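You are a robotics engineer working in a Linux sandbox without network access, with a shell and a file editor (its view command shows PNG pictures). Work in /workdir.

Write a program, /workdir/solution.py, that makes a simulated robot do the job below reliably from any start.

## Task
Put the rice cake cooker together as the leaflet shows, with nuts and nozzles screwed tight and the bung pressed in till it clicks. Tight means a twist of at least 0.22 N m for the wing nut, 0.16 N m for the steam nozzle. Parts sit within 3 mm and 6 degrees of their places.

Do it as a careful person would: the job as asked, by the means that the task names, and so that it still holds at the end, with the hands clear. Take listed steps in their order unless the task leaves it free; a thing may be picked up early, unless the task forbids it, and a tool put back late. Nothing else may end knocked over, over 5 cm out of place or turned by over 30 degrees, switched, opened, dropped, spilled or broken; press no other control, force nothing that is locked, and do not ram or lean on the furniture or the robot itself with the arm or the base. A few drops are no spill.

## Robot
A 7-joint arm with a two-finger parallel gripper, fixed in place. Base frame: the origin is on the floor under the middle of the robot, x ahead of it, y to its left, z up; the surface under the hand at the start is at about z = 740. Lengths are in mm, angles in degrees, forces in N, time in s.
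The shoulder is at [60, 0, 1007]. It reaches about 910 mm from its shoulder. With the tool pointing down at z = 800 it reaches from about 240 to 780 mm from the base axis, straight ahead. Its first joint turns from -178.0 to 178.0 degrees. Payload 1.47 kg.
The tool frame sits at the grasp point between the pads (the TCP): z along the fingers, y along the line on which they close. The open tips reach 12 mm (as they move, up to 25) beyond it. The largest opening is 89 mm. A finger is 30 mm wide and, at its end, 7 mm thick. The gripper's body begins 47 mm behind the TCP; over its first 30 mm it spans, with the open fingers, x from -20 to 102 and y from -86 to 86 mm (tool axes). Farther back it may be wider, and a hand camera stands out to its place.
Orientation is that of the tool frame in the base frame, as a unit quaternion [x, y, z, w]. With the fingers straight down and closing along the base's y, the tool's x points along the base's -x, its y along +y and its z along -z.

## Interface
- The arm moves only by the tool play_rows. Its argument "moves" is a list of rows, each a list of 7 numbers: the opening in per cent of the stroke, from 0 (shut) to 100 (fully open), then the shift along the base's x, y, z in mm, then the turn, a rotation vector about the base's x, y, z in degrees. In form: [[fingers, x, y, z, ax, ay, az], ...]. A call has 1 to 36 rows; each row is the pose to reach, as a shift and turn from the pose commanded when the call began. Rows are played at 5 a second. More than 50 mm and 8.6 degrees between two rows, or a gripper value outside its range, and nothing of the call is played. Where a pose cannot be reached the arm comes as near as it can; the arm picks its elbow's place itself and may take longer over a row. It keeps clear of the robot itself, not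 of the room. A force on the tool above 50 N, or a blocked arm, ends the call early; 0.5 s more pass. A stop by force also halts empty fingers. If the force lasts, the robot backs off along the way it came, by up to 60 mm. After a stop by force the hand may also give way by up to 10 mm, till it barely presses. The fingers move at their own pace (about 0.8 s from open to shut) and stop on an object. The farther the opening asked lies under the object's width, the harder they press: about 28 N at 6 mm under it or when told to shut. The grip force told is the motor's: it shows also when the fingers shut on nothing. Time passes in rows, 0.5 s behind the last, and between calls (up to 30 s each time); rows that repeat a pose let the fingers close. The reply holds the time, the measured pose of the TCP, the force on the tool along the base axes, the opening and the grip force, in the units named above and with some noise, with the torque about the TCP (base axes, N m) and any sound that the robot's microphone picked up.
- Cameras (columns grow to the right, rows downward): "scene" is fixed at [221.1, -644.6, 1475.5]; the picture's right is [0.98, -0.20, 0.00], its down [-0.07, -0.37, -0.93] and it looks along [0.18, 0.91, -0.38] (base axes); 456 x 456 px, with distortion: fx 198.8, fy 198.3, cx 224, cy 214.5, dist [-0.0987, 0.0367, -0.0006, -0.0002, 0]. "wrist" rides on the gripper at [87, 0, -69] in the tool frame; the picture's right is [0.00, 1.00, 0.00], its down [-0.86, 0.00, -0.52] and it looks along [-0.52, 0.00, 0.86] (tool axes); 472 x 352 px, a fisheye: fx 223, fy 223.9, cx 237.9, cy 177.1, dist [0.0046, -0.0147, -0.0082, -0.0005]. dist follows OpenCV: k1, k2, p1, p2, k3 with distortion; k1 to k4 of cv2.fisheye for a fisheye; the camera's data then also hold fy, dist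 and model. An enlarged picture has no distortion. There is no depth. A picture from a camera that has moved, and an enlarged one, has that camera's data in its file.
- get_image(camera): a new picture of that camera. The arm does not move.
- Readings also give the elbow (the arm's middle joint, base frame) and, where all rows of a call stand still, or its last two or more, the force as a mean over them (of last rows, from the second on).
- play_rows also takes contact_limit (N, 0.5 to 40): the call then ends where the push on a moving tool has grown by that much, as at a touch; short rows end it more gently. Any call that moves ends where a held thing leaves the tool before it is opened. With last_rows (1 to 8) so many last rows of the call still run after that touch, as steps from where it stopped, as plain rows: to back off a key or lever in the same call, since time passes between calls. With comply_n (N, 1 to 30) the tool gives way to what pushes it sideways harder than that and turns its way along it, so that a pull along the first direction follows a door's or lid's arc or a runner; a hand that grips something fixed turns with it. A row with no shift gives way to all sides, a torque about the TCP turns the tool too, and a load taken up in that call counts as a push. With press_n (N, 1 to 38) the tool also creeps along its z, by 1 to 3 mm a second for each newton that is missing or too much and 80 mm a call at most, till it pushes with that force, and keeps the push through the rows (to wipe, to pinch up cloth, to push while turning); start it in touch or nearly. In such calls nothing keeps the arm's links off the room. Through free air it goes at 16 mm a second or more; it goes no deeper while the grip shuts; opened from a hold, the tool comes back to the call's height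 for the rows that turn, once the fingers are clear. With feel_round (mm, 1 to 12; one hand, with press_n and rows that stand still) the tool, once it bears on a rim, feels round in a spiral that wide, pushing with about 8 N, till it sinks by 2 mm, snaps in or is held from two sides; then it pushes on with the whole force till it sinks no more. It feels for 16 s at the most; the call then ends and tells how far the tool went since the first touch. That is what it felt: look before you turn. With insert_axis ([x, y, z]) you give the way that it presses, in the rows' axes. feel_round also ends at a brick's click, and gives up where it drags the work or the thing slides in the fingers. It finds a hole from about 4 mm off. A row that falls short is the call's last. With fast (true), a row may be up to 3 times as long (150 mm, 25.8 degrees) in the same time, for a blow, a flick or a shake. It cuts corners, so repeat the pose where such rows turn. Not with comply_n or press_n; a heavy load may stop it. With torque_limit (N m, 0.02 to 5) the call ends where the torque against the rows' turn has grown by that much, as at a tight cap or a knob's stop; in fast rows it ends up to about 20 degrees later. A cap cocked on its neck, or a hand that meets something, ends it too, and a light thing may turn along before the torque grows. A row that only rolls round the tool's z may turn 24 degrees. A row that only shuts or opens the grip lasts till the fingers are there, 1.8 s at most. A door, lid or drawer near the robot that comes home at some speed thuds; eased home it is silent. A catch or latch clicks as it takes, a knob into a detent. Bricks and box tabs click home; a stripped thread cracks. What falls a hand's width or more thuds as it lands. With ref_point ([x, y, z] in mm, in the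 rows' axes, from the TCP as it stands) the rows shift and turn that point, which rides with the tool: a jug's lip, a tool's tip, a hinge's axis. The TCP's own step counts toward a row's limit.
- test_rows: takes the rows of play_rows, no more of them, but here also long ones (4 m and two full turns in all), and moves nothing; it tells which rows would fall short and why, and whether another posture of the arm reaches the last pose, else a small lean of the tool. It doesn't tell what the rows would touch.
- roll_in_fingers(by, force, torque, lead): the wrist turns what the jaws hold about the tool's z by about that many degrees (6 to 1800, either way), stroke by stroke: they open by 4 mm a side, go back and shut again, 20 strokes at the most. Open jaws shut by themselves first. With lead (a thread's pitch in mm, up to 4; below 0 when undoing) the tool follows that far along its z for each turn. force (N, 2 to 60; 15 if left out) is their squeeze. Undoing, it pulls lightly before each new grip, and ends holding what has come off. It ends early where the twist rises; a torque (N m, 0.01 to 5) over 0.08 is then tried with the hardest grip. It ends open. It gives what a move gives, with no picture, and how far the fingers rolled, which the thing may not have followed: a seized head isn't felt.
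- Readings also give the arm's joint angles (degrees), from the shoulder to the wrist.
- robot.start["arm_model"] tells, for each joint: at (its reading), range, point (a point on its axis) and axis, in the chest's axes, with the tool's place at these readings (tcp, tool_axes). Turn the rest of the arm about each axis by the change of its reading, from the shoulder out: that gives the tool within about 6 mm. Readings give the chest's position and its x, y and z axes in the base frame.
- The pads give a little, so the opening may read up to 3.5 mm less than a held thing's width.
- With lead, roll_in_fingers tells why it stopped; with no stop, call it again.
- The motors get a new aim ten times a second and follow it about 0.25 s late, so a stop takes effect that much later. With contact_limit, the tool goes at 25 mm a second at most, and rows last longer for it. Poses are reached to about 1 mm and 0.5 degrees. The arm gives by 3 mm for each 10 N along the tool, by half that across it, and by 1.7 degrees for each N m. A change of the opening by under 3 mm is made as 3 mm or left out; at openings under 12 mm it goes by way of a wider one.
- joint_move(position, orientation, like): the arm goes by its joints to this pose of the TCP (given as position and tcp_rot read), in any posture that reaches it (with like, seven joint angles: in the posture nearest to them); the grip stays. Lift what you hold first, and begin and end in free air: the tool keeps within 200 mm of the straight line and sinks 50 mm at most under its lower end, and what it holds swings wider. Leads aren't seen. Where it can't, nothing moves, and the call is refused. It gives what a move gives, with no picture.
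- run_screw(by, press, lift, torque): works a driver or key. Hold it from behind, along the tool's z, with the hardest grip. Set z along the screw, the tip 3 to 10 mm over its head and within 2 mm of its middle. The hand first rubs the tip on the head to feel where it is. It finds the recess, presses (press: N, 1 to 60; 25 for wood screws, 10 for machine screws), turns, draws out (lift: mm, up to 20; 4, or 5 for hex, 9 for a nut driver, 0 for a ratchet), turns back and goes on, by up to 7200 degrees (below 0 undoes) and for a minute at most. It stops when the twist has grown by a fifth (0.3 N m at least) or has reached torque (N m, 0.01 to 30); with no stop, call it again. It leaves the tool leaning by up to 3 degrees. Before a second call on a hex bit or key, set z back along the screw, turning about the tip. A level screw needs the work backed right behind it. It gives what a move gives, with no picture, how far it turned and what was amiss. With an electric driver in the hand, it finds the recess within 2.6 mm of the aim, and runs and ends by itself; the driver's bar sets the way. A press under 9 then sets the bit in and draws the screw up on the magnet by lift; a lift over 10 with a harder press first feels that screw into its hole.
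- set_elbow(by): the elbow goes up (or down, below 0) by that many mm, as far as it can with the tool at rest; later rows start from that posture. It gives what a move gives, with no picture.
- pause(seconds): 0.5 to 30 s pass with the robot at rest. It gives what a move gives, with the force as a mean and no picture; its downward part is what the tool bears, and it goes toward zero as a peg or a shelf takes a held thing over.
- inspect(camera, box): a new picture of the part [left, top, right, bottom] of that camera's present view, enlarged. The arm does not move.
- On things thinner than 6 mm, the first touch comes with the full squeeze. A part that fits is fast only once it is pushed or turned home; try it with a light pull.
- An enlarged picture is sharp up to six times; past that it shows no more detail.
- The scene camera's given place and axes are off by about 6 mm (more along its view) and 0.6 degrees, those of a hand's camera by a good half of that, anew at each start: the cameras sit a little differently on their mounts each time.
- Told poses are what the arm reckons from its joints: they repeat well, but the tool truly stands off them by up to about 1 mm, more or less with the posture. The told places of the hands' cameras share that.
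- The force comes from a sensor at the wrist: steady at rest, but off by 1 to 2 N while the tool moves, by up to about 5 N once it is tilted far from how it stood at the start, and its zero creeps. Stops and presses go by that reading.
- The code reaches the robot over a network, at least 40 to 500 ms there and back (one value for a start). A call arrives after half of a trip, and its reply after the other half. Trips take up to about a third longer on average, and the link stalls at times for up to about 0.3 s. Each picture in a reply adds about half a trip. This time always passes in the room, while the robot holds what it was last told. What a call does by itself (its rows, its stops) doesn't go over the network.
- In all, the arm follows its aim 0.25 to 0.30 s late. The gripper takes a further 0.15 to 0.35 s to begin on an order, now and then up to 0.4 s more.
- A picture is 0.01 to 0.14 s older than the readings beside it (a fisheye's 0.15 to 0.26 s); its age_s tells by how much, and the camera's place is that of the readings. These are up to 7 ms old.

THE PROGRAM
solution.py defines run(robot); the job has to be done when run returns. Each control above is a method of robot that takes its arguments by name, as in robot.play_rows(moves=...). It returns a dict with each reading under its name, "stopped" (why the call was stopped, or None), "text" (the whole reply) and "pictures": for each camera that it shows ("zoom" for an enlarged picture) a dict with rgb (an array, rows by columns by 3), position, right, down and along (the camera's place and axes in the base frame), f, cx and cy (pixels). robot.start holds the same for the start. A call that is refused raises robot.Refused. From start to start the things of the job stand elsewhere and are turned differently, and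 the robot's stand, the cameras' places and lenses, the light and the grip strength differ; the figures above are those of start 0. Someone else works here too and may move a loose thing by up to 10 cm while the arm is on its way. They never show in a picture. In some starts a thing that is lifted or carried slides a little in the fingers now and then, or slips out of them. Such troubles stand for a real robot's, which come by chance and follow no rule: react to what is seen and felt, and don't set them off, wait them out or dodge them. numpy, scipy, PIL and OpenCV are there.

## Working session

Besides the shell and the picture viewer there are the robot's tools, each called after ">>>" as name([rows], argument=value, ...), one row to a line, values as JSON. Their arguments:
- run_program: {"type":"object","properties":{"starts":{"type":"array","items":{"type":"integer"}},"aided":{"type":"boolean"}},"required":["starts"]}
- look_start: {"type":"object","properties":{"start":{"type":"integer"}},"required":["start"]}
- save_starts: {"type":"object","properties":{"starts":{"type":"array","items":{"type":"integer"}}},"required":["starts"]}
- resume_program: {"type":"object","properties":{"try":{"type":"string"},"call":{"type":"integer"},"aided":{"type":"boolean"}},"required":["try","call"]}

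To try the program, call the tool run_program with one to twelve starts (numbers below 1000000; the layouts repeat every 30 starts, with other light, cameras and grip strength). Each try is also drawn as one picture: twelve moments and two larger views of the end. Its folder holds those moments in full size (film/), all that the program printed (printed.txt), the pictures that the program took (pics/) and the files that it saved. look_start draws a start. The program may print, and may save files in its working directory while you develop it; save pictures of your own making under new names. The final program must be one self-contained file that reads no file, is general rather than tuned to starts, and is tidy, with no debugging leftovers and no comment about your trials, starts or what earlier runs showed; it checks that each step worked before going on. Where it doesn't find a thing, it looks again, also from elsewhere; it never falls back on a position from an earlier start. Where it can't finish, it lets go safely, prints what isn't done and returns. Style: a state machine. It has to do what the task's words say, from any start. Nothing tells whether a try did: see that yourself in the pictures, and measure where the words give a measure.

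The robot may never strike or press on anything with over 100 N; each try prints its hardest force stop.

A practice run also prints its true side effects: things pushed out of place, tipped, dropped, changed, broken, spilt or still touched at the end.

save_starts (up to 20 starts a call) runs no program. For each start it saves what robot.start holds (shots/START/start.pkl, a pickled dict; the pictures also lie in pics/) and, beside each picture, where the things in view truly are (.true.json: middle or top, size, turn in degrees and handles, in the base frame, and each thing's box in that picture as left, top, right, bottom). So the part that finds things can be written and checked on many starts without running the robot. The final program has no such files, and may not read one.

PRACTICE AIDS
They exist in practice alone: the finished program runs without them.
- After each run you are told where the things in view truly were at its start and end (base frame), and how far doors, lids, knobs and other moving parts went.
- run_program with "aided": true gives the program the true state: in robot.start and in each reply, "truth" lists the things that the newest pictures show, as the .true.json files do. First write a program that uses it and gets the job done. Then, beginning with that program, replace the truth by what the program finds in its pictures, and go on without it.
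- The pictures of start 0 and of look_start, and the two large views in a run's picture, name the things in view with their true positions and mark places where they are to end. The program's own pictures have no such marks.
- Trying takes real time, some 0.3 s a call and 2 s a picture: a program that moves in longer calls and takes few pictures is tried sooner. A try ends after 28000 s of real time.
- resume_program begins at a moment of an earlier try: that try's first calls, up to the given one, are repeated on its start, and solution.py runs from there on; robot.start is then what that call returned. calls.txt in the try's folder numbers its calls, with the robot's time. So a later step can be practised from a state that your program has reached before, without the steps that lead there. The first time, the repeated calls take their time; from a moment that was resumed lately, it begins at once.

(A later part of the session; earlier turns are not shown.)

```bash
cd /workdir; wc -l src/*; cat dev/build.sh; cat src/a_geom.py src/b_parts.py
```

```text
   161 src/a_geom.py
   199 src/b_parts.py
   560 src/c_vision.py
   153 src/d_arm.py
   480 src/e_plan.py
   587 src/f_job.py
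  2140 total
#!/bin/bash
# build.sh final | build.sh 'STOP expr' 'RESUME expr'
cd /workdir
cat src/a_geom.py src/b_parts.py src/c_vision.py src/d_arm.py src/e_plan.py src/f_job.py > solution.py
[ "$1" = final ] && exit
names=$(python3 - <<'P'
import re
s=open('/workdir/src/f_job.py').read().split('# ---- states',1)[1]
print(re.findall(r'    def (\w+)\(self\):',s))
P
)
printf '\nSTATE_NAMES=%s\nSTOP=lambda job,name: %s\nRESUME=%s\n' "$names" "${1:-False}" "${2:-None}" >> solution.py
cat dev/spy.py >> solution.py
[ -n "$3" ] && cat "$3" >> solution.py
python3 -m py_compile solution.py
"""Puts the rice cake cooker together: plate, ring, lid, wing nuts, nozzles, bung, tubes.

Lengths are in mm and angles in degrees. A pose is a 4 x 4 matrix in the base frame.
"""
import contextlib
import functools
import itertools
import operator

import cv2
import numpy as np
from scipy.optimize import least_squares
from scipy.spatial.transform import Rotation

TABLE = 740.0
SHOULDER = np.array([60.0, 0.0, 1007.0])
WIDEST_AZIMUTH = 105  # Farther round, the arm meets the robot's mast.
FARTHEST_LEAN_BACK = -40  # Farther back, the upper arm meets the robot's body.
LEVERS = np.array([700, 700, 500, 600, 350, 350, 130])  # About how far each joint is from the hand's outermost point.
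X, Y, Z = np.eye(3)
first = operator.itemgetter(0)


class Trouble(Exception):
    """A step did not go as planned."""


# ---------------------------------------------------------------- geometry

def unit(v):
    v = np.asarray(v, float)
    return v / max(np.linalg.norm(v), 1e-9)


def wrap(angle, period=360):
    return (angle + period / 2) % period - period / 2


def heading(angle):
    return np.array([np.cos(np.radians(angle)), np.sin(np.radians(angle)), 0.0])


def bearing(v):
    return float(np.degrees(np.arctan2(v[1], v[0])))


def polar(azimuth, radius, z):
    """A point given round the shoulder's axis."""
    return heading(azimuth) * radius + [SHOULDER[0], SHOULDER[1], z]


def azimuth_of(point):
    return bearing(point - SHOULDER)


def flat(v):
    return float(np.hypot(v[0], v[1]))


def shift(v):
    pose = np.eye(4)
    pose[:3, 3] = v
    return pose


def turn(axis, angle=1.0):
    """The pose turned by angle times the length of axis."""
    pose = np.eye(4)
    pose[:3, :3] = cv2.Rodrigues(np.radians(angle) * np.asarray(axis, float))[0]
    return pose


def turn_about(point, axis, angle=1.0):
    return shift(point) @ turn(axis, angle) @ shift(-np.asarray(point, float))


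def inverse(pose):
    return np.linalg.inv(pose)


def apply(pose, points):
    return np.asarray(points, float) @ pose[:3, :3].T + pose[:3, 3]


def place_of(pose):
    return pose[:3, 3].copy()


def rotation_between(a, b):
    """The rotation vector, in base axes, that takes pose a to pose b."""
    return Rotation.from_matrix(b[:3, :3] @ a[:3, :3].T).as_rotvec(degrees=True)


def alike(a, b, distance, angle):
    return np.linalg.norm(a[:3, 3] - b[:3, 3]) < distance and np.linalg.norm(rotation_between(a, b)) < angle


def angle_between(u, v):
    return float(np.degrees(np.arccos(np.clip(unit(u) @ unit(v), -1, 1))))


def tool_pose(point, camera_side, lean=0.0, toward=0.0):
    """Fingers down at point, camera on that side, then leant so that the tips point toward a bearing."""
    return shift(point) @ turn(heading(toward - 90), lean) @ turn(Z, camera_side) @ turn(X, 180)


def circle(centre, radius, count):
    angles = np.linspace(0, 2 * np.pi, count, endpoint=False)
    return np.asarray(centre, float) + radius * np.c_[np.cos(angles), np.sin(angles), 0 * angles]


class Kinematics:
    """The arm as seven joint axes, from the model that the robot tells."""

    def __init__(self, start):
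        model, chest = start["arm_model"], np.array(start["chest position"], float)
        self.rest = np.array(model["at"], float)
        self.limits = np.array(model["range"], float) + np.outer([4, 4, 4, 0, 4, 4, 4], [1, -1])
        self.limits[0] = -WIDEST_AZIMUTH - 3, WIDEST_AZIMUTH + 3
        self.limits[1, 0] = FARTHEST_LEAN_BACK
        self.points = np.array(model["point"], float) + chest
        self.axes = np.array([unit(axis) for axis in model["axis"]])
        self.tool = shift(np.array(model["tcp"]) + chest)
        self.tool[:3, :3] = Rotation.from_matrix(np.array(model["tool_axes"]).T).as_matrix()

    def forward(self, joints):
        """The tool's pose, and a point and the direction of each joint axis."""
        rotation, offset, points, axes = np.eye(3), np.zeros(3), [], []
        for point, axis, angle in zip(self.points, self.axes, np.radians(joints - self.rest)):
            points.append(rotation @ point + offset)
            axes.append(rotation @ axis)
            rotation = rotation @ cv2.Rodrigues(axis * angle)[0]
            offset = points[-1] - rotation @ point
        pose = shift(offset)
        pose[:3, :3] = rotation
        return pose @ self.tool, np.array(points), np.array(axes)

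    def solve(self, goal, seed=None):
        """Joint angles for the goal, with the elbow up and every joint in its range, or None."""
        if np.linalg.norm(apply(goal, [0, 0, -247]) - SHOULDER) > 730:
            return None
        joints = np.array([azimuth_of(place_of(goal)), 10, 0, 70, 0, 60, 0] if seed is None else seed, float)
        if seed is None:
            joints[6] = rotation_between(self.forward(joints)[0], goal) @ -Z
        for step in range(40):
            pose, points, axes = self.forward(joints)
            error = np.r_[(goal[:3, 3] - pose[:3, 3]) / 300, cv2.Rodrigues(goal[:3, :3] @ pose[:3, :3].T)[0].ravel()]
            swing = -np.radians(joints[2]) * 0.7 * (seed is None and step < 20)
            if np.linalg.norm(error) < 5e-4 and abs(swing) < 0.01:
                return joints if ((joints > self.limits[:, 0]) & (joints < self.limits[:, 1])).all() else None
            jacobian = np.vstack([np.cross(axes, pose[:3, 3] - points).T / 300, axes.T])
            back = jacobian.T @ np.linalg.inv(jacobian @ jacobian.T + 1e-4 * np.eye(6))
            change = back @ error + (np.eye(7) - back @ jacobian)[:, 2] * swing
            joints = joints + np.degrees(change) * min(1, 0.5 / np.abs(change).max())
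            joints[[4, 6]] = wrap(joints[[4, 6]])
        return None

    def solve_safely(self, goal, seed=None):
        """The same, but None also where the goal is within 4 mm of the edge of the arm's reach."""
        wrist = (apply(goal, [0, 0, -247]) - SHOULDER) * (1, 1, 0)
        return self.solve(shift(unit(wrist) * np.copysign(4, flat(wrist) - 400)) @ goal, seed)


# ---------------------------------------------------------------- the parts and the hand

def turned(*profile, at=(0, 0)):
    """Points of a convex solid of revolution, from (radius, height) pairs."""
    return np.vstack([circle([*at, z], r, 36 if r > 30 else 20) for r, z in profile])


def block(xs, ys, zs, step=1000):
    """Points on the faces of a box."""
    grids = [np.linspace(min(a), max(a), int(np.ceil(np.ptp(a) / step)) + 1) for a in (xs, ys, zs)]
    points = np.stack(np.meshgrid(*grids), -1).reshape(-1, 3)
    return points[((points == points.min(0)) | (points == points.max(0))).any(1)]


def rim(radius, z, at=(0, 0)):
    """A round edge, as rows of a point and a tangent."""
    spokes = circle([0, 0, 0], 1, int(12 + radius))
    return np.c_[spokes * radius + [*at, z], np.cross(Z, spokes)]


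def ridge(a, b, count):
    """A straight edge, as rows of a point and a tangent."""
    a, b = np.array(a, float), np.array(b, float)
    return np.c_[a + (np.arange(count)[:, None] + 0.5) / count * (b - a), np.tile(unit(b - a), (count, 1))]


def ears(half_width, reach, z):
    return [edge for s in (-1, 1) for edge in (
        ridge([-half_width + 2, s * reach, z], [half_width - 2, s * reach, z], 6),
        ridge([-half_width, s * 91, z], [-half_width, s * (reach - 2), z], 6),
        ridge([half_width, s * 91, z], [half_width, s * (reach - 2), z], 6))]


class Kind:
    """A part's shape, in a frame with the origin under its middle and z up.

    solids are convex pieces, rims and soles are sharp edges seen from above and below, outlined picks the
    solids whose silhouettes count as edges, toned those that stand out from the table,
    marks are the round patches (tone, inner radius, outer radius, height) that give it away,
    rests are the other ways it can lie (tilt, roll), period is the turn after which it
    looks the same (0 for a round part), and bore is the radius of a hollow in which the fingers may work.
    """

    def __init__(self, name, marks, solids, rims=(), soles=(), outlined=slice(None), toned=slice(None), rests=(), period=0, bore=0):
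        self.name, self.marks, self.solids, self.toned, self.period, self.bore = name, marks, solids, toned, period, bore
        self.rims, self.soles = (np.vstack([np.zeros((0, 6)), *edges]) for edges in (rims, soles))
        self.outlined = solids[outlined]
        self.points = np.vstack(solids)
        self.middle = np.array([0, 0, self.points[:, 2].max() / 2])
        self.radius = np.linalg.norm(self.points - self.middle, axis=1).max()
        self.big, self.rests = self.radius > 60, [(0, 0), *rests]

    def resting(self, point, yaw=0.0, tilt=0.0, roll=0.0):
        """Its pose on the table with its middle over point; if it lies, its top points along yaw."""
        pose = turn(Z, yaw) @ turn(Y, tilt) @ turn(Z, roll) @ shift(-self.middle)
        return shift([point[0], point[1], TABLE - apply(pose, self.points)[:, 2].min()]) @ pose


WING = [(8.3, 3.5), (17, 8), (19.7, 15.7), (17, 22.5), (11.2, 21.3), (7, 11)]
STUDS = [(0, -100), (0, 100)]
SPIGOTS = [(0, 0), (-50, 0), (50, 0)]
FILLER = (-112, 0)

DRUM = Kind(
    "drum", [("grey", 68, 86, 99)],
    [*(turned((3.8, 107), (3.8, 119), at=at) for at in STUDS), turned((72, 0), (72, 96)), turned((86, 96), (86, 100)),
     *(block((-11, 11), (s * 88, s * 110), (94, 98)) for s in (-1, 1)), turned((14, 55), (14, 99), at=FILLER),
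     block((-100, -72), (-8, 8), (55, 75)), *(block((72, 120), (0, s * 32), (60, 85)) for s in (-1, 1))],
    [rim(86, 99.3), rim(68, 103), rim(14, 99, FILLER), rim(8.5, 99, FILLER), *ears(11, 110, 98)],
    outlined=slice(0, 2), period=360, bore=68)
PLATE = Kind(
    "splash plate", [("grey", 15, 65, 32)],
    [turned((9.7, 77), (9.7, 92)), turned((2.8, 32), (2.8, 77)), turned((65, 0), (65, 32))],
    [rim(65, 32)], outlined=slice(0, 2))
RING = Kind(
    "sealing ring", [("red", 70, 85, 8)],
    [turned((85, 0), (85, 8))], [rim(84.6, 8), rim(70.8, 8)], [rim(84.6, 0), rim(70.8, 0)],
    outlined=slice(0, 0))
LID = Kind(
    "lid", [("grey", 0, 86, 4)],
    [*(turned((11, 12), (11, 22.7), at=at) for at in SPIGOTS), *(turned((5.7, 23), (5.7, 30), at=at) for at in SPIGOTS),
     turned((86, 0), (86, 3)), turned((70, 3), (50, 8), (20, 11)),
     *(block((-13, 13), (s * 86, s * 112), (0, 3)) for s in (-1, 1))],
    [rim(86, 3), *ears(13, 112, 3), *(rim(4.4, 3, at) for at in STUDS), *(rim(2.5, 30, at) for at in SPIGOTS)],
    [rim(86, 0), *ears(13, 112, 0)], outlined=slice(0, 3), period=180)
NUT = Kind(
    "wing nut", [("grey", 0, 15, 10)],
    [turned((8.5, 0), (8.5, 11)), *(np.array([(x, s * r, z) for r, z in WING for x in (-2.2, 2.2)]) for s in (-1, 1))],
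    [rim(8.5, 11), rim(4.9, 11)], [rim(8.5, 0), rim(4.9, 0)],
    rests=[(90, 0), (90, 20), (90, -20), (118.7, 0), (180, 0)], period=180)
NOZZLE = Kind(
    "steam nozzle", [("brass", 0, 13, 12)],
    [turned((13, 0), (13, 13.5)), turned((9.5, 13.5), (9.5, 30), (5.7, 40))], rests=[(101.5, 0)])
BUNG = Kind(
    "bung", [("tan", 0, 12, 24)],
    [turned((7.4, 0), (8.5, 4), (8.5, 12)), turned((13, 12), (13, 26), (10.2, 30))],
    [rim(10.2, 30)], [rim(7.4, 0)], toned=slice(1, 2), rests=[(64, 0), (90, 0), (180, 0)])
TUBE = Kind(
    "bamboo tube", [("purple", 0, 16, 55), ("tan", 8, 16, 110)],
    [turned((15, 0), (15.8, 12), (16.1, 55), (15.8, 98), (15, 110))],
    [rim(15, 110), rim(10.15, 110)], [rim(15, 0), rim(10.15, 0)], rests=[(90, 0)])
SEARCH_ORDER = (RING, PLATE, LID, TUBE, NOZZLE, BUNG, NUT)


class Thing:
    """A part where it is believed to be. One that is askew has fallen onto or against something."""

    def __init__(self, kind, pose, askew=False):
        self.kind, self.pose, self.askew = kind, pose, askew

    @property
    def middle(self):
        return apply(self.pose, self.kind.middle)

    @property
    def tilt(self):
        return angle_between(self.pose[:3, 2], Z)

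    @property
    def yaw(self):
        return bearing(self.pose[:3, 1]) - 90

    @property
    def lying(self):
        return not self.kind.big and self.tilt > 45

    @property
    def rolled(self):
        """Whether it lies with one wing down."""
        return self.kind is NUT and abs(self.pose[2, 1]) > 0.15

    def solids(self):
        return [apply(self.pose, solid) for solid in self.kind.solids]

    def posts(self):
        """Upright cylinders round its solids, as rows of x, y, radius, bottom, top, bore."""
        rows = []
        for points in self.solids():
            low, high = points.min(0), points.max(0)
            centre = (low + high)[:2] / 2
            radius = np.linalg.norm(points[:, :2] - centre, axis=1).max()
            rows.append([*centre, radius, low[2], high[2], self.kind.bore if 0 < self.kind.bore < radius else -np.inf])
        return np.array(rows)


class Backdrop:
    """Something that is not bare table in a picture, and that hides no part."""

    def posts(self):
        return np.zeros((0, 6))


class Leaflet(Backdrop):
    """The card that leans back on the table; its frame has x along the foot and y toward the back."""
    HALF_WIDTH, HEIGHT, LEAN_BACK, DEPTH = 210, 266, 134, 193

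    def __init__(self, pose):
        self.pose = pose

    def solids(self):
        side = [(0, 0), (self.LEAN_BACK, self.HEIGHT), (self.DEPTH, 0)]
        return [apply(self.pose, [(s * self.HALF_WIDTH, y, z) for y, z in side for s in (-1, 1)])]

    def distances(self, points):
        x, y, z = apply(inverse(self.pose), points).T
        face = (z * self.LEAN_BACK - y * self.HEIGHT) / np.hypot(self.LEAN_BACK, self.HEIGHT)
        return np.max([np.abs(x) - self.HALF_WIDTH, face, z - self.HEIGHT], axis=0)


CAMERA_PLACE = np.array([87.0, 0.0, -69.0])
CAMERA_AXIS = unit([-0.5174, 0.0, 0.8558])
STROKE = 88.8


def finger_reach(opening):
    """How far the tips stand beyond the TCP."""
    return float(np.interp(opening, [0, 20, 40, 60, 75, STROKE], [24.3, 25, 24, 21, 17, 12]))


def finger_solids(opening):
    tip, inner = finger_reach(opening), opening / 2
    elbow = [np.interp(opening, [0, 24, 40, 60, STROKE], values) for values in ([54, 64, 71, 78, 87], [-36, -40, -45, -51, -65])]
    linkage = [(inner, tip - 38), (inner + 18, tip - 38), (inner + 39, tip - 58), elbow, (52, elbow[1] - 30)]
    linkage = np.array([(x, *point) for a, b in zip(linkage, linkage[1:]) for point in np.linspace(a, b, 4) for x in (-15, 0, 15)])
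    return [solid * (1, s, 1) for s in (-1, 1) for solid in (
        block((-15, 15), (inner, inner + 7), (tip - 11, tip), 7.5),
        block((-15, 15), (inner, inner + 14), (tip - 38, tip - 11), 8), linkage)]


BODY_SOLIDS = [block((-25, 25), (-52, 52), (-75, -45), 13), block((-38, 38), (-52, 52), (-150, -75), 15),
               block((-57, -33), (-18, 18), (-118, -78), 12)]
CAMERA_SOLIDS = [block((76, 110), (-15, 15), (-98, -62), 12), block((38, 96), (-12, 12), (-150, -98), 13)]


@functools.lru_cache
def hand_points(opening):
    return np.vstack(finger_solids(opening) + BODY_SOLIDS + CAMERA_SOLIDS)
```

```bash
cd /workdir; cat src/d_arm.py
```

```text
# ---------------------------------------------------------------- the arm

GIVE = 0.3  # How far the arm yields along the tool, per newton.
CLEAR_OF_WINGS = 56


class Arm:
    """The robot's controls in terms of poses. It raises Trouble when a move is stopped or a held part is lost.

    pose is the measured pose of the tool, aim the commanded one, from which the rows count.
    """

    def __init__(self, robot):
        self.robot, self.kinematics, self.lens = robot, Kinematics(robot.start), Lens(robot.start)
        self.asked, self.held_width, self.aim = STROKE, None, np.eye(4)
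        self.read(robot.start)

    def read(self, reply):
        self.reply, self.opening, self.joints = reply, reply["gripper_width"], np.array(reply["joint angles"], float)
        self.pose = shift(reply["position"])
        self.pose[:3, :3] = Rotation.from_quat(reply["tcp_rot"]).as_matrix()
        self.force = np.array(reply.get("mean force") or reply["contact_force"], float)
        self.twist = reply["moment"][2]
        stopped, load = reply.get("stopped"), max(0, np.linalg.norm(self.force) - 3)
        if stopped or not alike(self.pose, self.aim, 2.5 + load, 1.5 + load / 5):
            self.aim = self.pose
        if self.held_width and (self.opening < min(self.held_width / 2, 10) or "left the tool" in str(stopped)):
            self.held_width = None
            raise Trouble("the part slipped out of the fingers")
        return stopped

    def row(self, offset=(0, 0, 0), rotation=(0, 0, 0), opening=None):
        opening = self.asked if opening is None else opening
        return [float(value) for value in (min(100, 100 * opening / STROKE), *offset, *rotation)]

    def play(self, rows, **options):
        """Plays the rows and returns why they were stopped, if they were."""
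        reply = self.robot.play_rows(moves=rows, **options)
        self.aim = shift(rows[-1][1:4]) @ turn_about(place_of(self.aim), rows[-1][4:]) @ self.aim
        stopped = self.read(reply)
        if "press_n" in options:
            self.aim = shift(Z * (self.pose[2, 3] - GIVE * self.force[2] - self.aim[2, 3])) @ self.aim
        return stopped

    def row_at(self, pose):
        return self.row(place_of(pose) - place_of(self.aim), rotation_between(self.aim, pose))

    def rows_to(self, goal, pace):
        offset, rotation = place_of(goal) - place_of(self.aim), rotation_between(self.aim, goal)
        count = min(36, int(max(np.linalg.norm(offset) / pace, np.linalg.norm(rotation) / 7.5)) + 1)
        return [self.row(offset * share, rotation * share) for share in np.arange(1, count + 1) / count]

    def arrive(self, goal, stopped):
        if stopped or not alike(self.pose, goal, 8, 4):
            raise Trouble(f"the arm was stopped: {stopped or 'it fell short'}")

    def move(self, goal, pace=25):
        """Goes through free air in a straight line."""
        stopped = self.play(self.rows_to(goal, pace))
        if not stopped and not alike(self.pose, goal, 2.5, 1.5):
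            stopped = self.play(self.rows_to(goal, pace))
        self.arrive(goal, stopped)

    def feel(self, goal, force=4, pace=3):
        """Shifts slowly toward the goal and returns whether something was touched on the way."""
        start, way = self.aim, unit(place_of(goal) - place_of(self.aim))
        touched = bool(self.play(self.rows_to(goal, pace), contact_limit=force))
        if touched:
            self.aim = shift(way * (way @ (place_of(self.pose) - place_of(start)))) @ start
        return touched

    def follow(self, stops):
        """Goes at a walking pace, by rows, along the way that the joints take through the stops."""
        poses = [self.kinematics.forward(step)[0] for a, b in zip(stops, stops[1:]) for step in joint_steps(a, b, 0.4)]
        way = [self.aim]
        for pose, after in zip(poses, poses[1:]):
            if not alike(way[-1], after, 24, 7.5):
                way.append(pose)
        way = way[1:] + poses[-1:]
        for piece in (way[k:k + 20] for k in range(0, len(way), 20)):
            self.arrive(piece[-1], self.play([self.row_at(pose) for pose in piece]))
        if abs(self.joints[2]) > 20:
            self.read(self.robot.set_elbow(by=200))

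    def swing(self, start, end):
        """Goes briskly from one set of joint angles to another. What the robot refuses is halved, and at last done by rows."""
        goal = self.kinematics.forward(end)[0]
        try:
            reply = self.robot.joint_move(position=place_of(goal).tolist(), like=end.tolist(),
                                          orientation=Rotation.from_matrix(goal[:3, :3]).as_quat().tolist())
        except self.robot.Refused:
            if np.abs(end - start).max() < 30:
                return self.follow([start, end])
            self.swing(start, (start + end) / 2)
            return self.swing((start + end) / 2, end)
        self.aim = goal
        self.arrive(goal, self.read(reply))

    def open(self, opening):
        self.asked, self.held_width = min(opening, STROKE), None
        self.play([self.row()])

    def shut(self, least, most):
        """Grips, and raises Trouble unless the fingers stopped between these widths."""
        for self.asked in (least - 3, 0) if least > 30 else (0,):
            self.play([self.row()] * 2)
            if not least < self.opening < most:
                raise Trouble(f"the fingers closed to {self.opening:.0f} mm")
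        self.held_width = self.opening

    def screw(self, centre, angle, pitch, **options):
        """Turns clockwise round the upright line through centre, and sinks with the thread."""
        angles = np.linspace(0, angle, int(np.ceil(abs(angle) / 20)) + 1)[1:]
        point = place_of(self.aim)
        return self.play([self.row(apply(turn_about(centre, Z, -step), point) - point - Z * pitch * step / 360, -Z * step)
                          for step in angles], **options)

    def push_straight(self, force):
        """Pushes down, harder step by step, till a click. It holds its place, and at the full force rocks round it."""
        start, spot = self.aim, place_of(self.pose)
        for aside in [0 * Z] * 24 + list(circle(0 * Z, 1.5, 8)):
            step = (spot + aside - place_of(self.pose)) * (1, 1, 0) - Z * 1.2 * (self.force[2] < force)
            if self.play([self.row(step)] * 2) or self.reply.get("heard"):
                break
        self.move(shift(Z * 2) @ start, pace=3)

    def wind_back(self):
        """Lets go of the wings, turns back by half a turn and grips again."""
        self.held_width = None
        self.grip_wings(180)

    def grip_wings(self, angle=0):
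        """Turns anticlockwise with open fingers and shuts them. Pads that meet the wings' tips come again from farther round."""
        for turned in (angle, -60, -60):
            steps = np.linspace(0, turned, int(abs(turned) / 22.5 + 0.99) + 1)
            self.play([self.row(rotation=Z * step, opening=CLEAR_OF_WINGS) for step in (*steps, turned)] +
                      [self.row(rotation=Z * turned, opening=0)])
            if 2 < self.opening < 6.5:
                self.asked, self.held_width = 0, self.opening
                return
        raise Trouble("the fingers missed the wings")

    def picture(self, points=None):
        """An enlarged picture of these points, or of the whole view, taken at rest."""
        self.read(self.robot.pause(seconds=0.5))
        box = self.lens.box(self.pose, points)
        return Picture(self.robot.inspect(camera="wrist", box=box)["pictures"]["zoom"], self.lens, self.opening)


def joint_steps(start, end, step):
    return np.linspace(start, end, int(np.abs(end - start).max() / step) + 2)
```

```bash
cd /workdir; cat src/f_job.py | head -330
```

```text
# ---------------------------------------------------------------- the job

# The heights over its seat between which a part's foot may first meet what it goes on.
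TOUCH = {PLATE: (-7, 9), RING: (-3, 2.2), LID: (-4, 4), NUT: (3, 14), NOZZLE: (1, 13), BUNG: (5, 17), TUBE: (-6, 5)}
# The parts that are only laid on, and by how much shift and turn they may seem to be off their seats.
LAID_ON = {PLATE: (3, 3), RING: (1.6, 2), LID: (2.2, 2), TUBE: (3.5, 4)}
NUT_TWIST, NOZZLE_TWIST = 0.33, 0.25
PITCH = {NUT: 1.25, NOZZLE: 1.5}
LOW_CARRY = 32
# Views of the cooker: the camera's side, the tool's lean and the distance.
CHECK_VIEWS = [(60, 0, 230), (-60, 0, 230)]
ROUND_VIEWS = [(0, 31, 230), (-80, 0, 230), (80, 0, 230), (150, 0, 280)]
CALIBRATION_VIEWS = [(80, 25, 230), (0, 0, 160), (-80, 25, 230), (-150, 20, 230)]
MOST_TROUBLES, MOST_PLANS = 8, 40


class Job:
    """The state machine. Each state is a method that returns the next one, or None at the end."""

    def __init__(self, robot):
        self.arm = Arm(robot)
        self.scene = Scene(self.arm.kinematics)
        self.seat = self.plan = self.held = self.cocked = self.fallen = None
        self.pictures, self.doubtful, self.way_out = [], [], []
        self.calibrated, self.surveys, self.sweeps = False, 0, 0
        self.troubles = self.plans = self.passed_over = self.tries = 0

    def run(self, state):
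        while state:
            try:
                state = state()
            except (Trouble, self.arm.robot.Refused) as trouble:
                print(f"Trouble in {state.__name__}: {trouble}")
                self.troubles += 1
                if self.troubles > MOST_TROUBLES:
                    state = self.give_up
                else:
                    state = self.survey if state == self.recover and not self.held else self.recover

    # ---- helpers

    def travel(self, goal):
        """Goes round all obstacles to the goal, gently if something is held."""
        load, self.way_out = self.plan.grasp.load if self.held else None, []
        stops = self.scene.room([self.held]).route(self.arm.joints, goal, round(self.arm.opening), load)
        if self.held:
            return self.arm.follow(stops)
        for start, end in zip(stops, stops[1:]):
            self.arm.swing(start, end)

    def roomy(self, pose):
        """Whether the hand and what it holds are well clear of all things at that pose."""
        return self.scene.room([self.held]).gap(pose, round(self.arm.opening), self.plan.grasp.load) > 25

    def rise(self, height):
        """Lifts the hand straight up, as far as the reach allows."""
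        for share in (1, 0.6, 0.35, 0.2):
            goal = shift(Z * height * share) @ self.arm.aim
            if self.arm.kinematics.solve_safely(goal, self.arm.joints) is not None:
                return self.arm.move(goal)

    def back_out(self):
        """Leaves a tight place along the way that led in."""
        for pose in self.way_out:
            if pose[2, 3] > self.arm.pose[2, 3] + 2:
                self.arm.move(pose, pace=18)

    def view_cooker(self, views):
        drum, pictures = self.scene.drum, []
        tall = any(thing.kind is TUBE for thing in self.scene.cooker)
        for side, lean, distance in views:
            pose = view_pose(self.scene, apply(drum.pose, Z * (185 if tall else 105)), side, lean, 280 if tall else distance)
            if pose is not None:
                self.travel(pose)
                pictures.append(self.arm.picture(np.vstack([circle(apply(drum.pose, Z * 105), 135, 16),
                                                            *(thing.solids()[0] for thing in self.scene.cooker)])))
        if not pictures:
            raise Trouble("there is no view of the cooker")
        return pictures

    def fit_cooker(self, pictures, reaches=(6, 4, 2.5, 1.5, 1)):
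        """Corrects the cooker's pose and returns the share of its edges that were found."""
        others = [thing for thing in self.scene.loose if thing is not self.held]
        if self.held and self.held.kind is not RING:
            others.append(self.in_hand())
        return fit_edges(pictures, self.scene.cooker, others, ON_TABLE, reaches, self.scene.drum.pose.copy(),
                         calibrate=not self.calibrated)[0]

    def fit_turned_cooker(self, pictures):
        """Fits the cooker from several clockwise turns round the present seat, as tightening may drag it along."""
        scene, fits = self.scene, []
        pivot, before = place_of(scene.seat_pose(self.seat)), scene.drum.pose
        for angle in range(0, -25, -4) if self.seat.kind in PITCH else [0]:
            scene.move_cooker(turn_about(pivot, Z, angle) @ before @ inverse(scene.drum.pose))
            fits.append((self.fit_cooker(pictures), scene.drum.pose))
        share, pose = max(fits, key=first)
        scene.move_cooker(pose @ inverse(scene.drum.pose))
        return share

    def sweep(self):
        """Pictures of the whole table, from other places each time."""
        radius, pictures = (480, 420, 530)[self.surveys % 3], []
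        azimuths = np.linspace(-WIDEST_AZIMUTH, WIDEST_AZIMUTH, 7 + self.surveys % 2)
        nearest = np.argmin(np.abs(azimuths - azimuth_of(place_of(self.arm.pose))))
        self.surveys += 1
        self.arm.open(STROKE)
        for half in (azimuths[nearest:], azimuths[:nearest][::-1]):
            for azimuth in half:
                self.travel(tool_pose(polar(azimuth, radius, 1126), azimuth, 31, azimuth))
                pictures.append(self.arm.picture())
                if pictures[-1].tones["wood"].mean() < 0.2:
                    break
        return pictures

    def big_part_missing(self):
        found = [thing.kind for thing in self.scene.loose]
        return any(kind.big and count > found.count(kind) for kind, count in self.scene.missing().items())

    def close_look(self, thing, reach):
        """The part as it is seen from here, or None if it is not about there."""
        size = thing.kind.radius + reach + 6
        picture = self.arm.picture(np.vstack([circle(thing.middle + Z * z, size, 12) for z in (-10, 10)]))
        share, seen = recognise([picture], thing, reach, self.scene.backdrop([thing]))
        return seen if share > (0.55 if thing.kind.radius < 50 else 0.3) else None

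    def refind(self, thing, grasp):
        """Corrects a part's pose from close by, and returns whether the grasp still suits it."""
        seen = self.close_look(thing, 16)
        if not seen:
            raise Trouble(f"the {thing.kind.name} is not where it was")
        same = flat(seen.middle - thing.middle) < 7 and abs(wrap(seen.yaw - thing.yaw)) < 12 and abs(seen.tilt - thing.tilt) < 10
        grasp.follow(thing, seen)
        thing.pose = seen.pose
        return same and self.scene.room([thing]).gap_along(grasp.way_in(thing.pose @ grasp.on_part), grasp.opening) > 0.5

    def in_hand(self):
        return Thing(self.plan.grasp.kind, self.arm.pose @ inverse(self.plan.grasp.on_part))

    def look_in_hand(self):
        """Corrects the grasp for what a big part has slid in the fingers."""
        points = np.vstack(self.in_hand().solids())
        picture = self.arm.picture(np.vstack([points + Z * 6, points - Z * 26]))
        share, seen = fit_held(picture, self.in_hand(), [thing for thing in self.scene.cooker if thing.kind is TUBE])
        if share > 0.5:
            self.plan.grasp.on_part = inverse(seen.pose) @ self.arm.pose
        elif self.troubles < 2:
            raise Trouble(f"the {seen.kind.name} is not in the fingers as it should be")

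    def foot_height(self):
        """How far the held part's foot is over its seat."""
        return self.in_hand().pose[2, 3] - self.scene.seat_pose(self.seat)[2, 3]

    def mount(self):
        """Notes that the held part is now on the cooker."""
        self.seat.thing, self.seat.plan, self.held, self.way_out = self.held, self.plan, None, []
        self.scene.loose.remove(self.seat.thing)
        self.note_pose()

    def unmount(self):
        self.scene.loose.append(self.seat.thing)
        self.seat.thing, self.seat.done = None, False

    def tick_off(self):
        self.seat.done, self.troubles, self.plans = True, 0, 0

    def note_pose(self):
        """Notes how the part in the fingers is turned on its seat, and how high a nut still stands."""
        spin = self.plan.spin if self.seat.kind is LID else self.in_hand().yaw - self.scene.drum.yaw
        lift = max(0, self.foot_height()) * (self.seat.kind is NUT)
        self.seat.thing.pose = shift(Z * lift) @ self.scene.seat_pose(self.seat, spin)

    def reach_down(self, near, tool, grasp):
        """Feels its way down round a part. For a grip right over the table, the table itself is felt for."""
        open_gap, shut_gap = (apply(tool, hand_points(width))[:, 2].min() - TABLE for width in (grasp.opening, grasp.width))
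        deeper = open_gap * (shut_gap < 1)
        self.arm.move(near)
        if self.arm.feel(shift(Z * -(deeper + 2 * bool(deeper))) @ tool, force=3):
            if self.arm.pose[2, 3] > tool[2, 3] - deeper + 3:
                raise Trouble("the fingers met something on the way down")
            self.arm.move(shift(Z * (open_gap - shut_gap + 0.3)) @ self.arm.aim)

    def take(self, near, tool, grasp):
        self.reach_down(near, tool, grasp)
        self.arm.shut(*grasp.widths)

    def let_go(self):
        self.arm.open(self.plan.grasp.opening)
        self.rise(60)

    def put_down(self, goal):
        """Sets the held part on the table at that pose of the tool and lifts the open hand."""
        low, high = shift(Z * LOW_CARRY) @ goal, shift(Z * 80) @ goal
        self.travel(low if self.roomy(low) else high)
        self.way_out = [high]
        self.arm.move(shift(Z * 22) @ goal)
        self.arm.held_width = None
        if not self.arm.feel(shift(Z * -12) @ goal, force=3):
            raise Trouble("the table was not felt")
        self.arm.open(self.plan.grasp.opening + 4)
        self.held.pose, self.held = self.plan.rest, None
        self.back_out()

    # ---- states: finding things

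    def survey(self):
        """Looks over the whole table."""
        self.pictures, self.sweeps = self.sweep(), 1
        self.scene.note_table(self.pictures)
        self.scene.loose = [thing for thing in self.scene.loose if not (self.fallen and thing.kind is self.fallen.kind)]
        return self.look_round if self.fallen else self.find_cooker

    def look_round(self):
        """Looks from all sides, and from well above it, at the place where a big part fell."""
        scene, kind, pictures = self.scene, self.fallen.kind, []
        point = self.fallen.middle * (1, 1, 0) + Z * (TABLE + 70)
        self.arm.open(STROKE)
        for side, lean, slant in ((0, 25, 0), (50, 0, 10), (100, 0, 15), (150, 0, 10), (-150, 0, 10), (-100, 0, 15), (-50, 0, 10)):
            pose = view_pose(scene, point, side, lean, 380, slant)
            if pose is not None:
                self.travel(pose)
                pictures.append(self.arm.picture(np.vstack([circle(point + Z * z, 200, 16) for z in (-70, 70)])))
        share, seen = find_fallen(pictures, kind, point, scene.cooker, [Floor(scene.top), *scene.card]) if pictures else (0, None)
        plain = seen and alike(seen.pose, kind.resting(seen.middle, seen.yaw), 3, 3) and flat(seen.middle - scene.drum.middle) > 230
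        self.fallen = seen if share > 0.45 and not plain else None
        scene.loose += [seen] * bool(self.fallen)
        return self.find_cooker

    def find_cooker(self):
        """Finds the cooker by its topmost disc, then fits it in close views, at first with the camera's mount."""
        scene, pictures = self.scene, self.pictures
        discs = [thing for thing in scene.cooker if thing.kind in (RING, LID)]
        kind, foot = (discs[-1].kind, discs[-1].pose[2, 3]) if discs else (DRUM, TABLE)
        score, point = find_disc(pictures, kind, foot, [], scene.top)
        if not self.calibrated:
            if score < 0.5:
                raise Trouble("the drum is not in view")
            scene.drum = Thing(DRUM, DRUM.resting(point))
        elif score > 0.6 and flat(point - scene.drum.middle) > 10 and not self.fallen:
            scene.move_cooker(shift(point - place_of(scene.drum.pose)))
        self.arm.open(20)
        close = self.view_cooker(ROUND_VIEWS if self.calibrated else ROUND_VIEWS + CALIBRATION_VIEWS)
        for reaches in ((14, 9, 6), (6, 4, 2.5, 1.5, 1)):
            if not self.fallen:
                match_yaw(close, scene.cooker)
            share = self.fit_cooker(close + best_views(pictures, scene.drum.middle + Z * 40, [], 3), reaches)
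        if share < 0.35 and not self.fallen:
            if not self.calibrated:
                self.arm.lens.mount = np.zeros(6)
            raise Trouble("the cooker's edges are not where they should be")
        self.calibrated = True
        return self.take_stock

    def take_stock(self):
        """Finds the loose parts in the pictures of the table."""
        scene, fallen = self.scene, [self.fallen] * bool(self.fallen)
        scene.note_table(self.pictures)
        counts = {**scene.missing(), **{thing.kind: 0 for thing in fallen}}
        found, self.doubtful = find_loose(self.pictures, counts, scene.cooker + scene.card + fallen, scene.top)
        scene.loose = fallen + found
        return self.look_closer

    def look_closer(self):
        """Looks from close by at the candidates that the survey left in doubt."""
        scene = self.scene
        while self.doubtful:
            guess = self.doubtful.pop(0)
            count = scene.missing()[guess.kind]
            if not guess.kind.big and self.big_part_missing():
                break
            poses = (view_pose(scene, guess.middle, side, 10, 130 + 2 * guess.kind.radius) for side in (0, 70, -70, 140, -140))
            for pose in itertools.islice((pose for pose in poses if pose is not None), 2):
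                if is_new(guess, scene.loose, count):
                    self.travel(pose)
                    seen = self.close_look(guess, 25)
                    if seen and is_new(seen, scene.loose, count):
                        scene.loose.append(seen)
                        break
        if len(scene.loose) < sum(scene.missing().values()) and self.sweeps < 2:
            self.pictures += self.sweep()
            self.sweeps += 1
            return self.take_stock
        return self.choose

    def check(self):
        """Looks at the cooker as it now stands, and at the part that was laid on it last."""
        scene, thing = self.scene, self.seat.thing
        self.arm.open(20)
        pictures = self.view_cooker(CHECK_VIEWS)
        if self.fit_turned_cooker(pictures) < 0.35:
            raise Trouble("the cooker's edges are not where they should be")
        if thing and thing.kind in LAID_ON and not self.seat.done:
            share, seen = fit_seated(pictures, thing, scene.things([thing, scene.drum]))
            if share < 0.4:
                self.unmount()
                self.fallen = thing if thing.kind.big else None
                raise Trouble(f"the {thing.kind.name} is not on its seat")
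            if not alike(seen.pose, thing.pose, *LAID_ON[thing.kind]) and self.seat.reseats < 3:
                self.cocked = seen.pose
                return self.reseat
            self.tick_off()
        return self.choose

    def choose(self):
        """Takes the first seat that isn't done, and the next move toward it."""
        scene = self.scene
        self.seat = scene.next_seat()
        self.plans += 1
        if self.seat is None:
            return self.finish
        if self.plans > MOST_PLANS:
            return self.give_up
        if self.seat.thing:
            return self.check if self.seat.kind in LAID_ON else self.regrip
        if not any(thing.kind is self.seat.kind for thing in scene.loose):
            if self.seat.kind.big and self.troubles % 2:
                self.fallen = Thing(self.seat.kind, scene.drum.pose)
            raise Trouble(f"no {self.seat.kind.name} was found")
        options = list(itertools.islice(plans(scene, self.seat), 1 + self.passed_over))
        if not options:
            raise Trouble(f"there is no way to take the {self.seat.kind.name}")
        self.plan = options[-1]
        return self.push_cooker if self.plan.thing is scene.drum else self.pick

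    # ---- states: moving parts

    def pick(self):
        """Comes in over the part, looks at it twice on the way, grips it and lifts it."""
        thing, grasp = self.plan.thing, self.plan.grasp
```

```bash
cd /workdir; cat src/f_job.py | tail -n +331
```

```text
        self.arm.open(grasp.opening)
        self.travel(grasp.way_in(thing.pose @ grasp.on_part)[0])
        self.way_out = [self.arm.aim]
        if thing.askew:
            return self.free_part
        if not self.refind(thing, grasp):
            return self.choose
        self.arm.move(grasp.way_in(thing.pose @ grasp.on_part)[1])
        if not self.refind(thing, grasp):
            self.back_out()
            return self.choose
        hover, near, tool = grasp.way_in(thing.pose @ grasp.on_part)
        self.way_out = [near, hover]
        self.take(near, tool, grasp)
        self.held, self.passed_over, low = thing, 0, shift(Z * LOW_CARRY) @ tool
        if self.roomy(low):
            self.way_out = [low]
        self.back_out()
        return self.transfer if self.plan.goal is not None else self.carry

    def free_part(self):
        """Grips a part that is askew and draws it clear of what it lies on."""
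        thing, grasp = self.plan.thing, self.plan.grasp
        _, near, tool = grasp.way_in(thing.pose @ grasp.on_part)
        self.take(near, tool, grasp)
        if self.arm.feel(shift(clearing(self.scene, thing)) @ self.arm.aim, force=12, pace=5):
            self.arm.move(tool)
            raise Trouble(f"the {thing.kind.name} is caught")
        self.held, self.fallen, self.way_out, self.passed_over, thing.askew = thing, None, [], 0, False
        return self.transfer if self.plan.goal is not None else self.carry

    def transfer(self):
        self.put_down(self.plan.goal)
        return self.choose

    def carry(self):
        """Brings the part over its seat, and looks where the cooker is if the part leaves it in view."""
        scene, self.tries = self.scene, 0
        self.travel(seat_way(scene, self.seat, self.plan.grasp, self.plan.spin)[0])
        self.way_out = [self.arm.aim]
        if self.held.kind not in (PLATE, LID):
            picture = self.arm.picture(circle(apply(scene.drum.pose, Z * 110), 125, 16))
            if self.fit_cooker([picture], (4, 2.5, 1.5, 1)) < 0.25:
                raise Trouble("the cooker is not where it was")
        return self.insert

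    def insert(self):
        """Lowers the part until it is felt; each further try is a little to one side."""
        kind, grasp = self.seat.kind, self.plan.grasp
        low, high = TOUCH[kind]
        if kind is RING and grasp.ends < RING_HIGH_GRIP - 1:  # These fingers meet the drum's collar first.
            high += 4
        step = 1 if kind in (RING, LID) else 2
        offsets = [0 * Z, 0 * Z, *circle(0 * Z, step, 5), *circle(0 * Z, 2 * step, 7)]
        if self.tries == len(offsets):
            if kind is LID:  # The ring under it gets another look.
                self.scene.seats[1].done, self.scene.seats[1].reseats = False, 0
            raise Trouble(f"the {kind.name} does not go onto its seat")
        if kind in LAID_ON:
            self.look_in_hand()
        _, near, tool = (shift(offsets[self.tries]) @ pose for pose in seat_way(self.scene, self.seat, grasp, self.plan.spin))
        self.tries += 1
        self.arm.move(shift(Z * max(4, self.arm.aim[2, 3] - near[2, 3])) @ near)
        touched = self.arm.feel(shift(Z * 4) @ near, force=4, pace=5) or self.arm.feel(shift(Z * low) @ tool, force=3, pace=2)
        if touched and self.foot_height() < high:
            return {NUT: self.start_thread, NOZZLE: self.start_thread, BUNG: self.press}.get(kind, self.release)
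        self.arm.move(shift(Z * 4) @ near)
        return self.insert

    def release(self):
        self.mount()
        self.let_go()
        return self.check

    def reseat(self):
        """Lifts a part that sits askew off its seat, to put it on again."""
        self.plan = self.seat.plan
        thing, grasp = self.seat.thing, self.plan.grasp
        self.seat.reseats += 1
        if thing.kind is RING:
            grasp.on_part[2, 3] += RING_HIGH_GRIP - grasp.ends
        tool = self.cocked @ grasp.on_part
        self.arm.open(grasp.opening)
        self.travel(tool @ shift(Z * -60))
        self.way_out = [tool @ shift(Z * -(ENTRY[thing.kind] + 10))]
        self.take(tool @ shift(Z * -35), tool, grasp)
        self.unmount()
        self.held, self.tries = thing, 0
        self.back_out()
        return self.insert

    def push_cooker(self):
        """Pushes the cooker over the table by its rim."""
        arm, tool = self.arm, self.scene.drum.pose @ self.plan.grasp.on_part
        back = shift(STAND_OFF * unit(place_of(tool) - place_of(self.plan.goal)))
        arm.open(self.plan.grasp.opening)
        self.travel(shift(Z * 50) @ back @ tool)
        if arm.feel(back @ tool):
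            raise Trouble("the fingers met something on the way down")
        arm.feel(self.plan.goal, force=12)
        self.scene.move_cooker(arm.aim @ inverse(tool))
        arm.move(back @ arm.aim)
        self.rise(60)
        return self.survey

    # ---- states: fastening

    def start_thread(self):
        """Gives the first half turn, and tries by a light pull whether the thread has taken."""
        arm = self.arm
        arm.screw(place_of(arm.aim @ inverse(self.plan.grasp.on_part)), 180, PITCH[self.seat.kind], torque_limit=0.1, press_n=4)
        turned_on = arm.aim
        if not arm.feel(shift(Z * 4) @ turned_on, force=2.5, pace=0.4):
            arm.move(shift(Z * 6) @ arm.aim)
            arm.screw(place_of(arm.aim), -170, 0)
            return self.insert
        self.mount()
        arm.move(turned_on)
        return self.run_nut if self.seat.kind is NUT else self.roll_nozzle

    def regrip(self):
        """Takes hold of a part that is on the cooker but not yet fast."""
        thing = self.seat.thing
        outward = azimuth_of(thing.middle)
        grasp = min(upright_grasps(thing, [0]), key=lambda grasp: abs(wrap(
            bearing((thing.pose @ grasp.on_part)[:3, 0]) - (outward + 60 if thing.kind is NUT else self.scene.drum.yaw),
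            360 if thing.kind is NUT else 180)) + grasp.cost)
        self.plan = Plan(thing, grasp)
        tool = thing.pose @ grasp.on_part
        self.arm.open(CLEAR_OF_WINGS if thing.kind is NUT else grasp.opening)
        self.travel(shift(Z * 20) @ tool)
        self.reach_down(shift(Z * 20) @ tool, tool, grasp)
        if thing.kind is NUT:
            self.arm.grip_wings()
            return self.tighten_nut if self.seat.tight else self.run_nut
        self.arm.shut(*grasp.widths)
        return self.roll_nozzle if thing.kind is NOZZLE else self.press

    def run_nut(self):
        """Runs the nut down by half turns. The first nut stays slack, so that it cannot lever the lid up."""
        nuts = [seat for seat in self.scene.seats if seat.kind is NUT]
        alone = not all(seat.thing for seat in nuts)
        for _ in range(9 if alone else 16):
            if self.arm.joints[6] > -20:
                self.arm.wind_back()
            seated = self.arm.screw(place_of(self.arm.aim), 180, PITCH[NUT], torque_limit=0.1)
            self.note_pose()
            if seated:
                break
        else:
            if not alone:
                raise Trouble("the wing nut turns and turns")
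        if not alone:
            return self.tighten_nut
        self.let_go()
        return self.check

    def tighten_nut(self):
        """Turns on in small steps. Tightening one nut can ease the other, so the first one gets a second round."""
        twists = []
        while len(twists) < 120:
            if self.arm.joints[6] > 160:
                self.arm.wind_back()
            self.arm.screw(place_of(self.arm.aim), 3, PITCH[NUT])
            twists.append(self.arm.twist)
            if twists[-1] > NUT_TWIST or len(twists) > 3 and min(twists[-4:]) > 0.26:
                break
        else:
            raise Trouble("the wing nut does not get tight")
        self.note_pose()
        self.let_go()
        if any(seat.tight for seat in self.scene.seats if seat is not self.seat):
            self.tick_off()
        self.seat.tight = True
        return self.check

    def roll_nozzle(self):
        arm = self.arm
        arm.held_width = None
        arm.read(arm.robot.roll_in_fingers(by=400, force=60, torque=NOZZLE_TWIST, lead=PITCH[NOZZLE]))
        for _ in range(2):
            stopped = arm.read(arm.robot.roll_in_fingers(by=1440, force=60, torque=NOZZLE_TWIST, lead=PITCH[NOZZLE]))
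            if stopped and "torque asked" in stopped:
                break
        else:
            raise Trouble("the steam nozzle does not get tight")
        self.let_go()
        self.tick_off()
        return self.check

    def press(self):
        """Presses the bung into the filler as hard as the grip can bear."""
        arm = self.arm
        for force in (8, 14, 18, 21):
            arm.play([arm.row()] * 8, press_n=force, comply_n=2)
            if arm.reply.get("heard"):
                break
        arm.play([arm.row()] * 8, press_n=2)
        if self.held:
            self.mount()
        arm.open(self.plan.grasp.opening)
        self.rise(35)
        return self.push_home

    def push_home(self):
        """Feels with the shut fingers how high the bung stands, and pushes on its top until it is home."""
        arm, top = self.arm, self.seat.thing.pose[2, 3] + 2 * BUNG.middle[2]
        home = shift(Z * (top + finger_reach(0) - arm.aim[2, 3])) @ arm.aim
        self.way_out = [shift(Z * 40) @ home]
        arm.open(0)
        for _ in range(4):
            if not arm.feel(shift(Z * -4) @ home, force=3, pace=2):
                self.unmount()
                raise Trouble("the bung is not in the filler")
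            if arm.pose[2, 3] < home[2, 3] + 2.8:
                self.back_out()
                self.tick_off()
                return self.check
            arm.push_straight(33)
            arm.move(shift(Z * 14) @ home)
        raise Trouble("the bung did not click")

    # ---- states: ending and mending

    def recover(self):
        """Puts down what is held, clears the hand and looks again."""
        self.passed_over = self.troubles // 2
        if self.held and self.arm.held_width:
            self.back_out()
            thing, grasp = self.held, self.plan.grasp
            self.plan = set_down(self.scene, thing, grasp) or Plan(thing, grasp, goal=thing.pose @ grasp.on_part, rest=thing.pose)
            self.put_down(self.plan.goal)
            return self.survey
        if self.held and self.held.kind.big:
            self.fallen = self.in_hand()
        self.held = None
        self.arm.open(max(self.arm.opening + 8, self.plan.grasp.opening if self.plan else 0))
        if self.way_out:
            self.back_out()
        else:
            self.rise(70)
        return self.survey

    def give_up(self):
        try:
            self.recover()
        except (Trouble, self.arm.robot.Refused) as trouble:
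            print(f"The hand could not be cleared: {trouble}")
        print("Not done:", ", ".join(seat.kind.name for seat in self.scene.seats if not seat.done))

    def finish(self):
        print("The cooker is together.")


def run(robot):
    job = Job(robot)
    job.run(job.survey)
```

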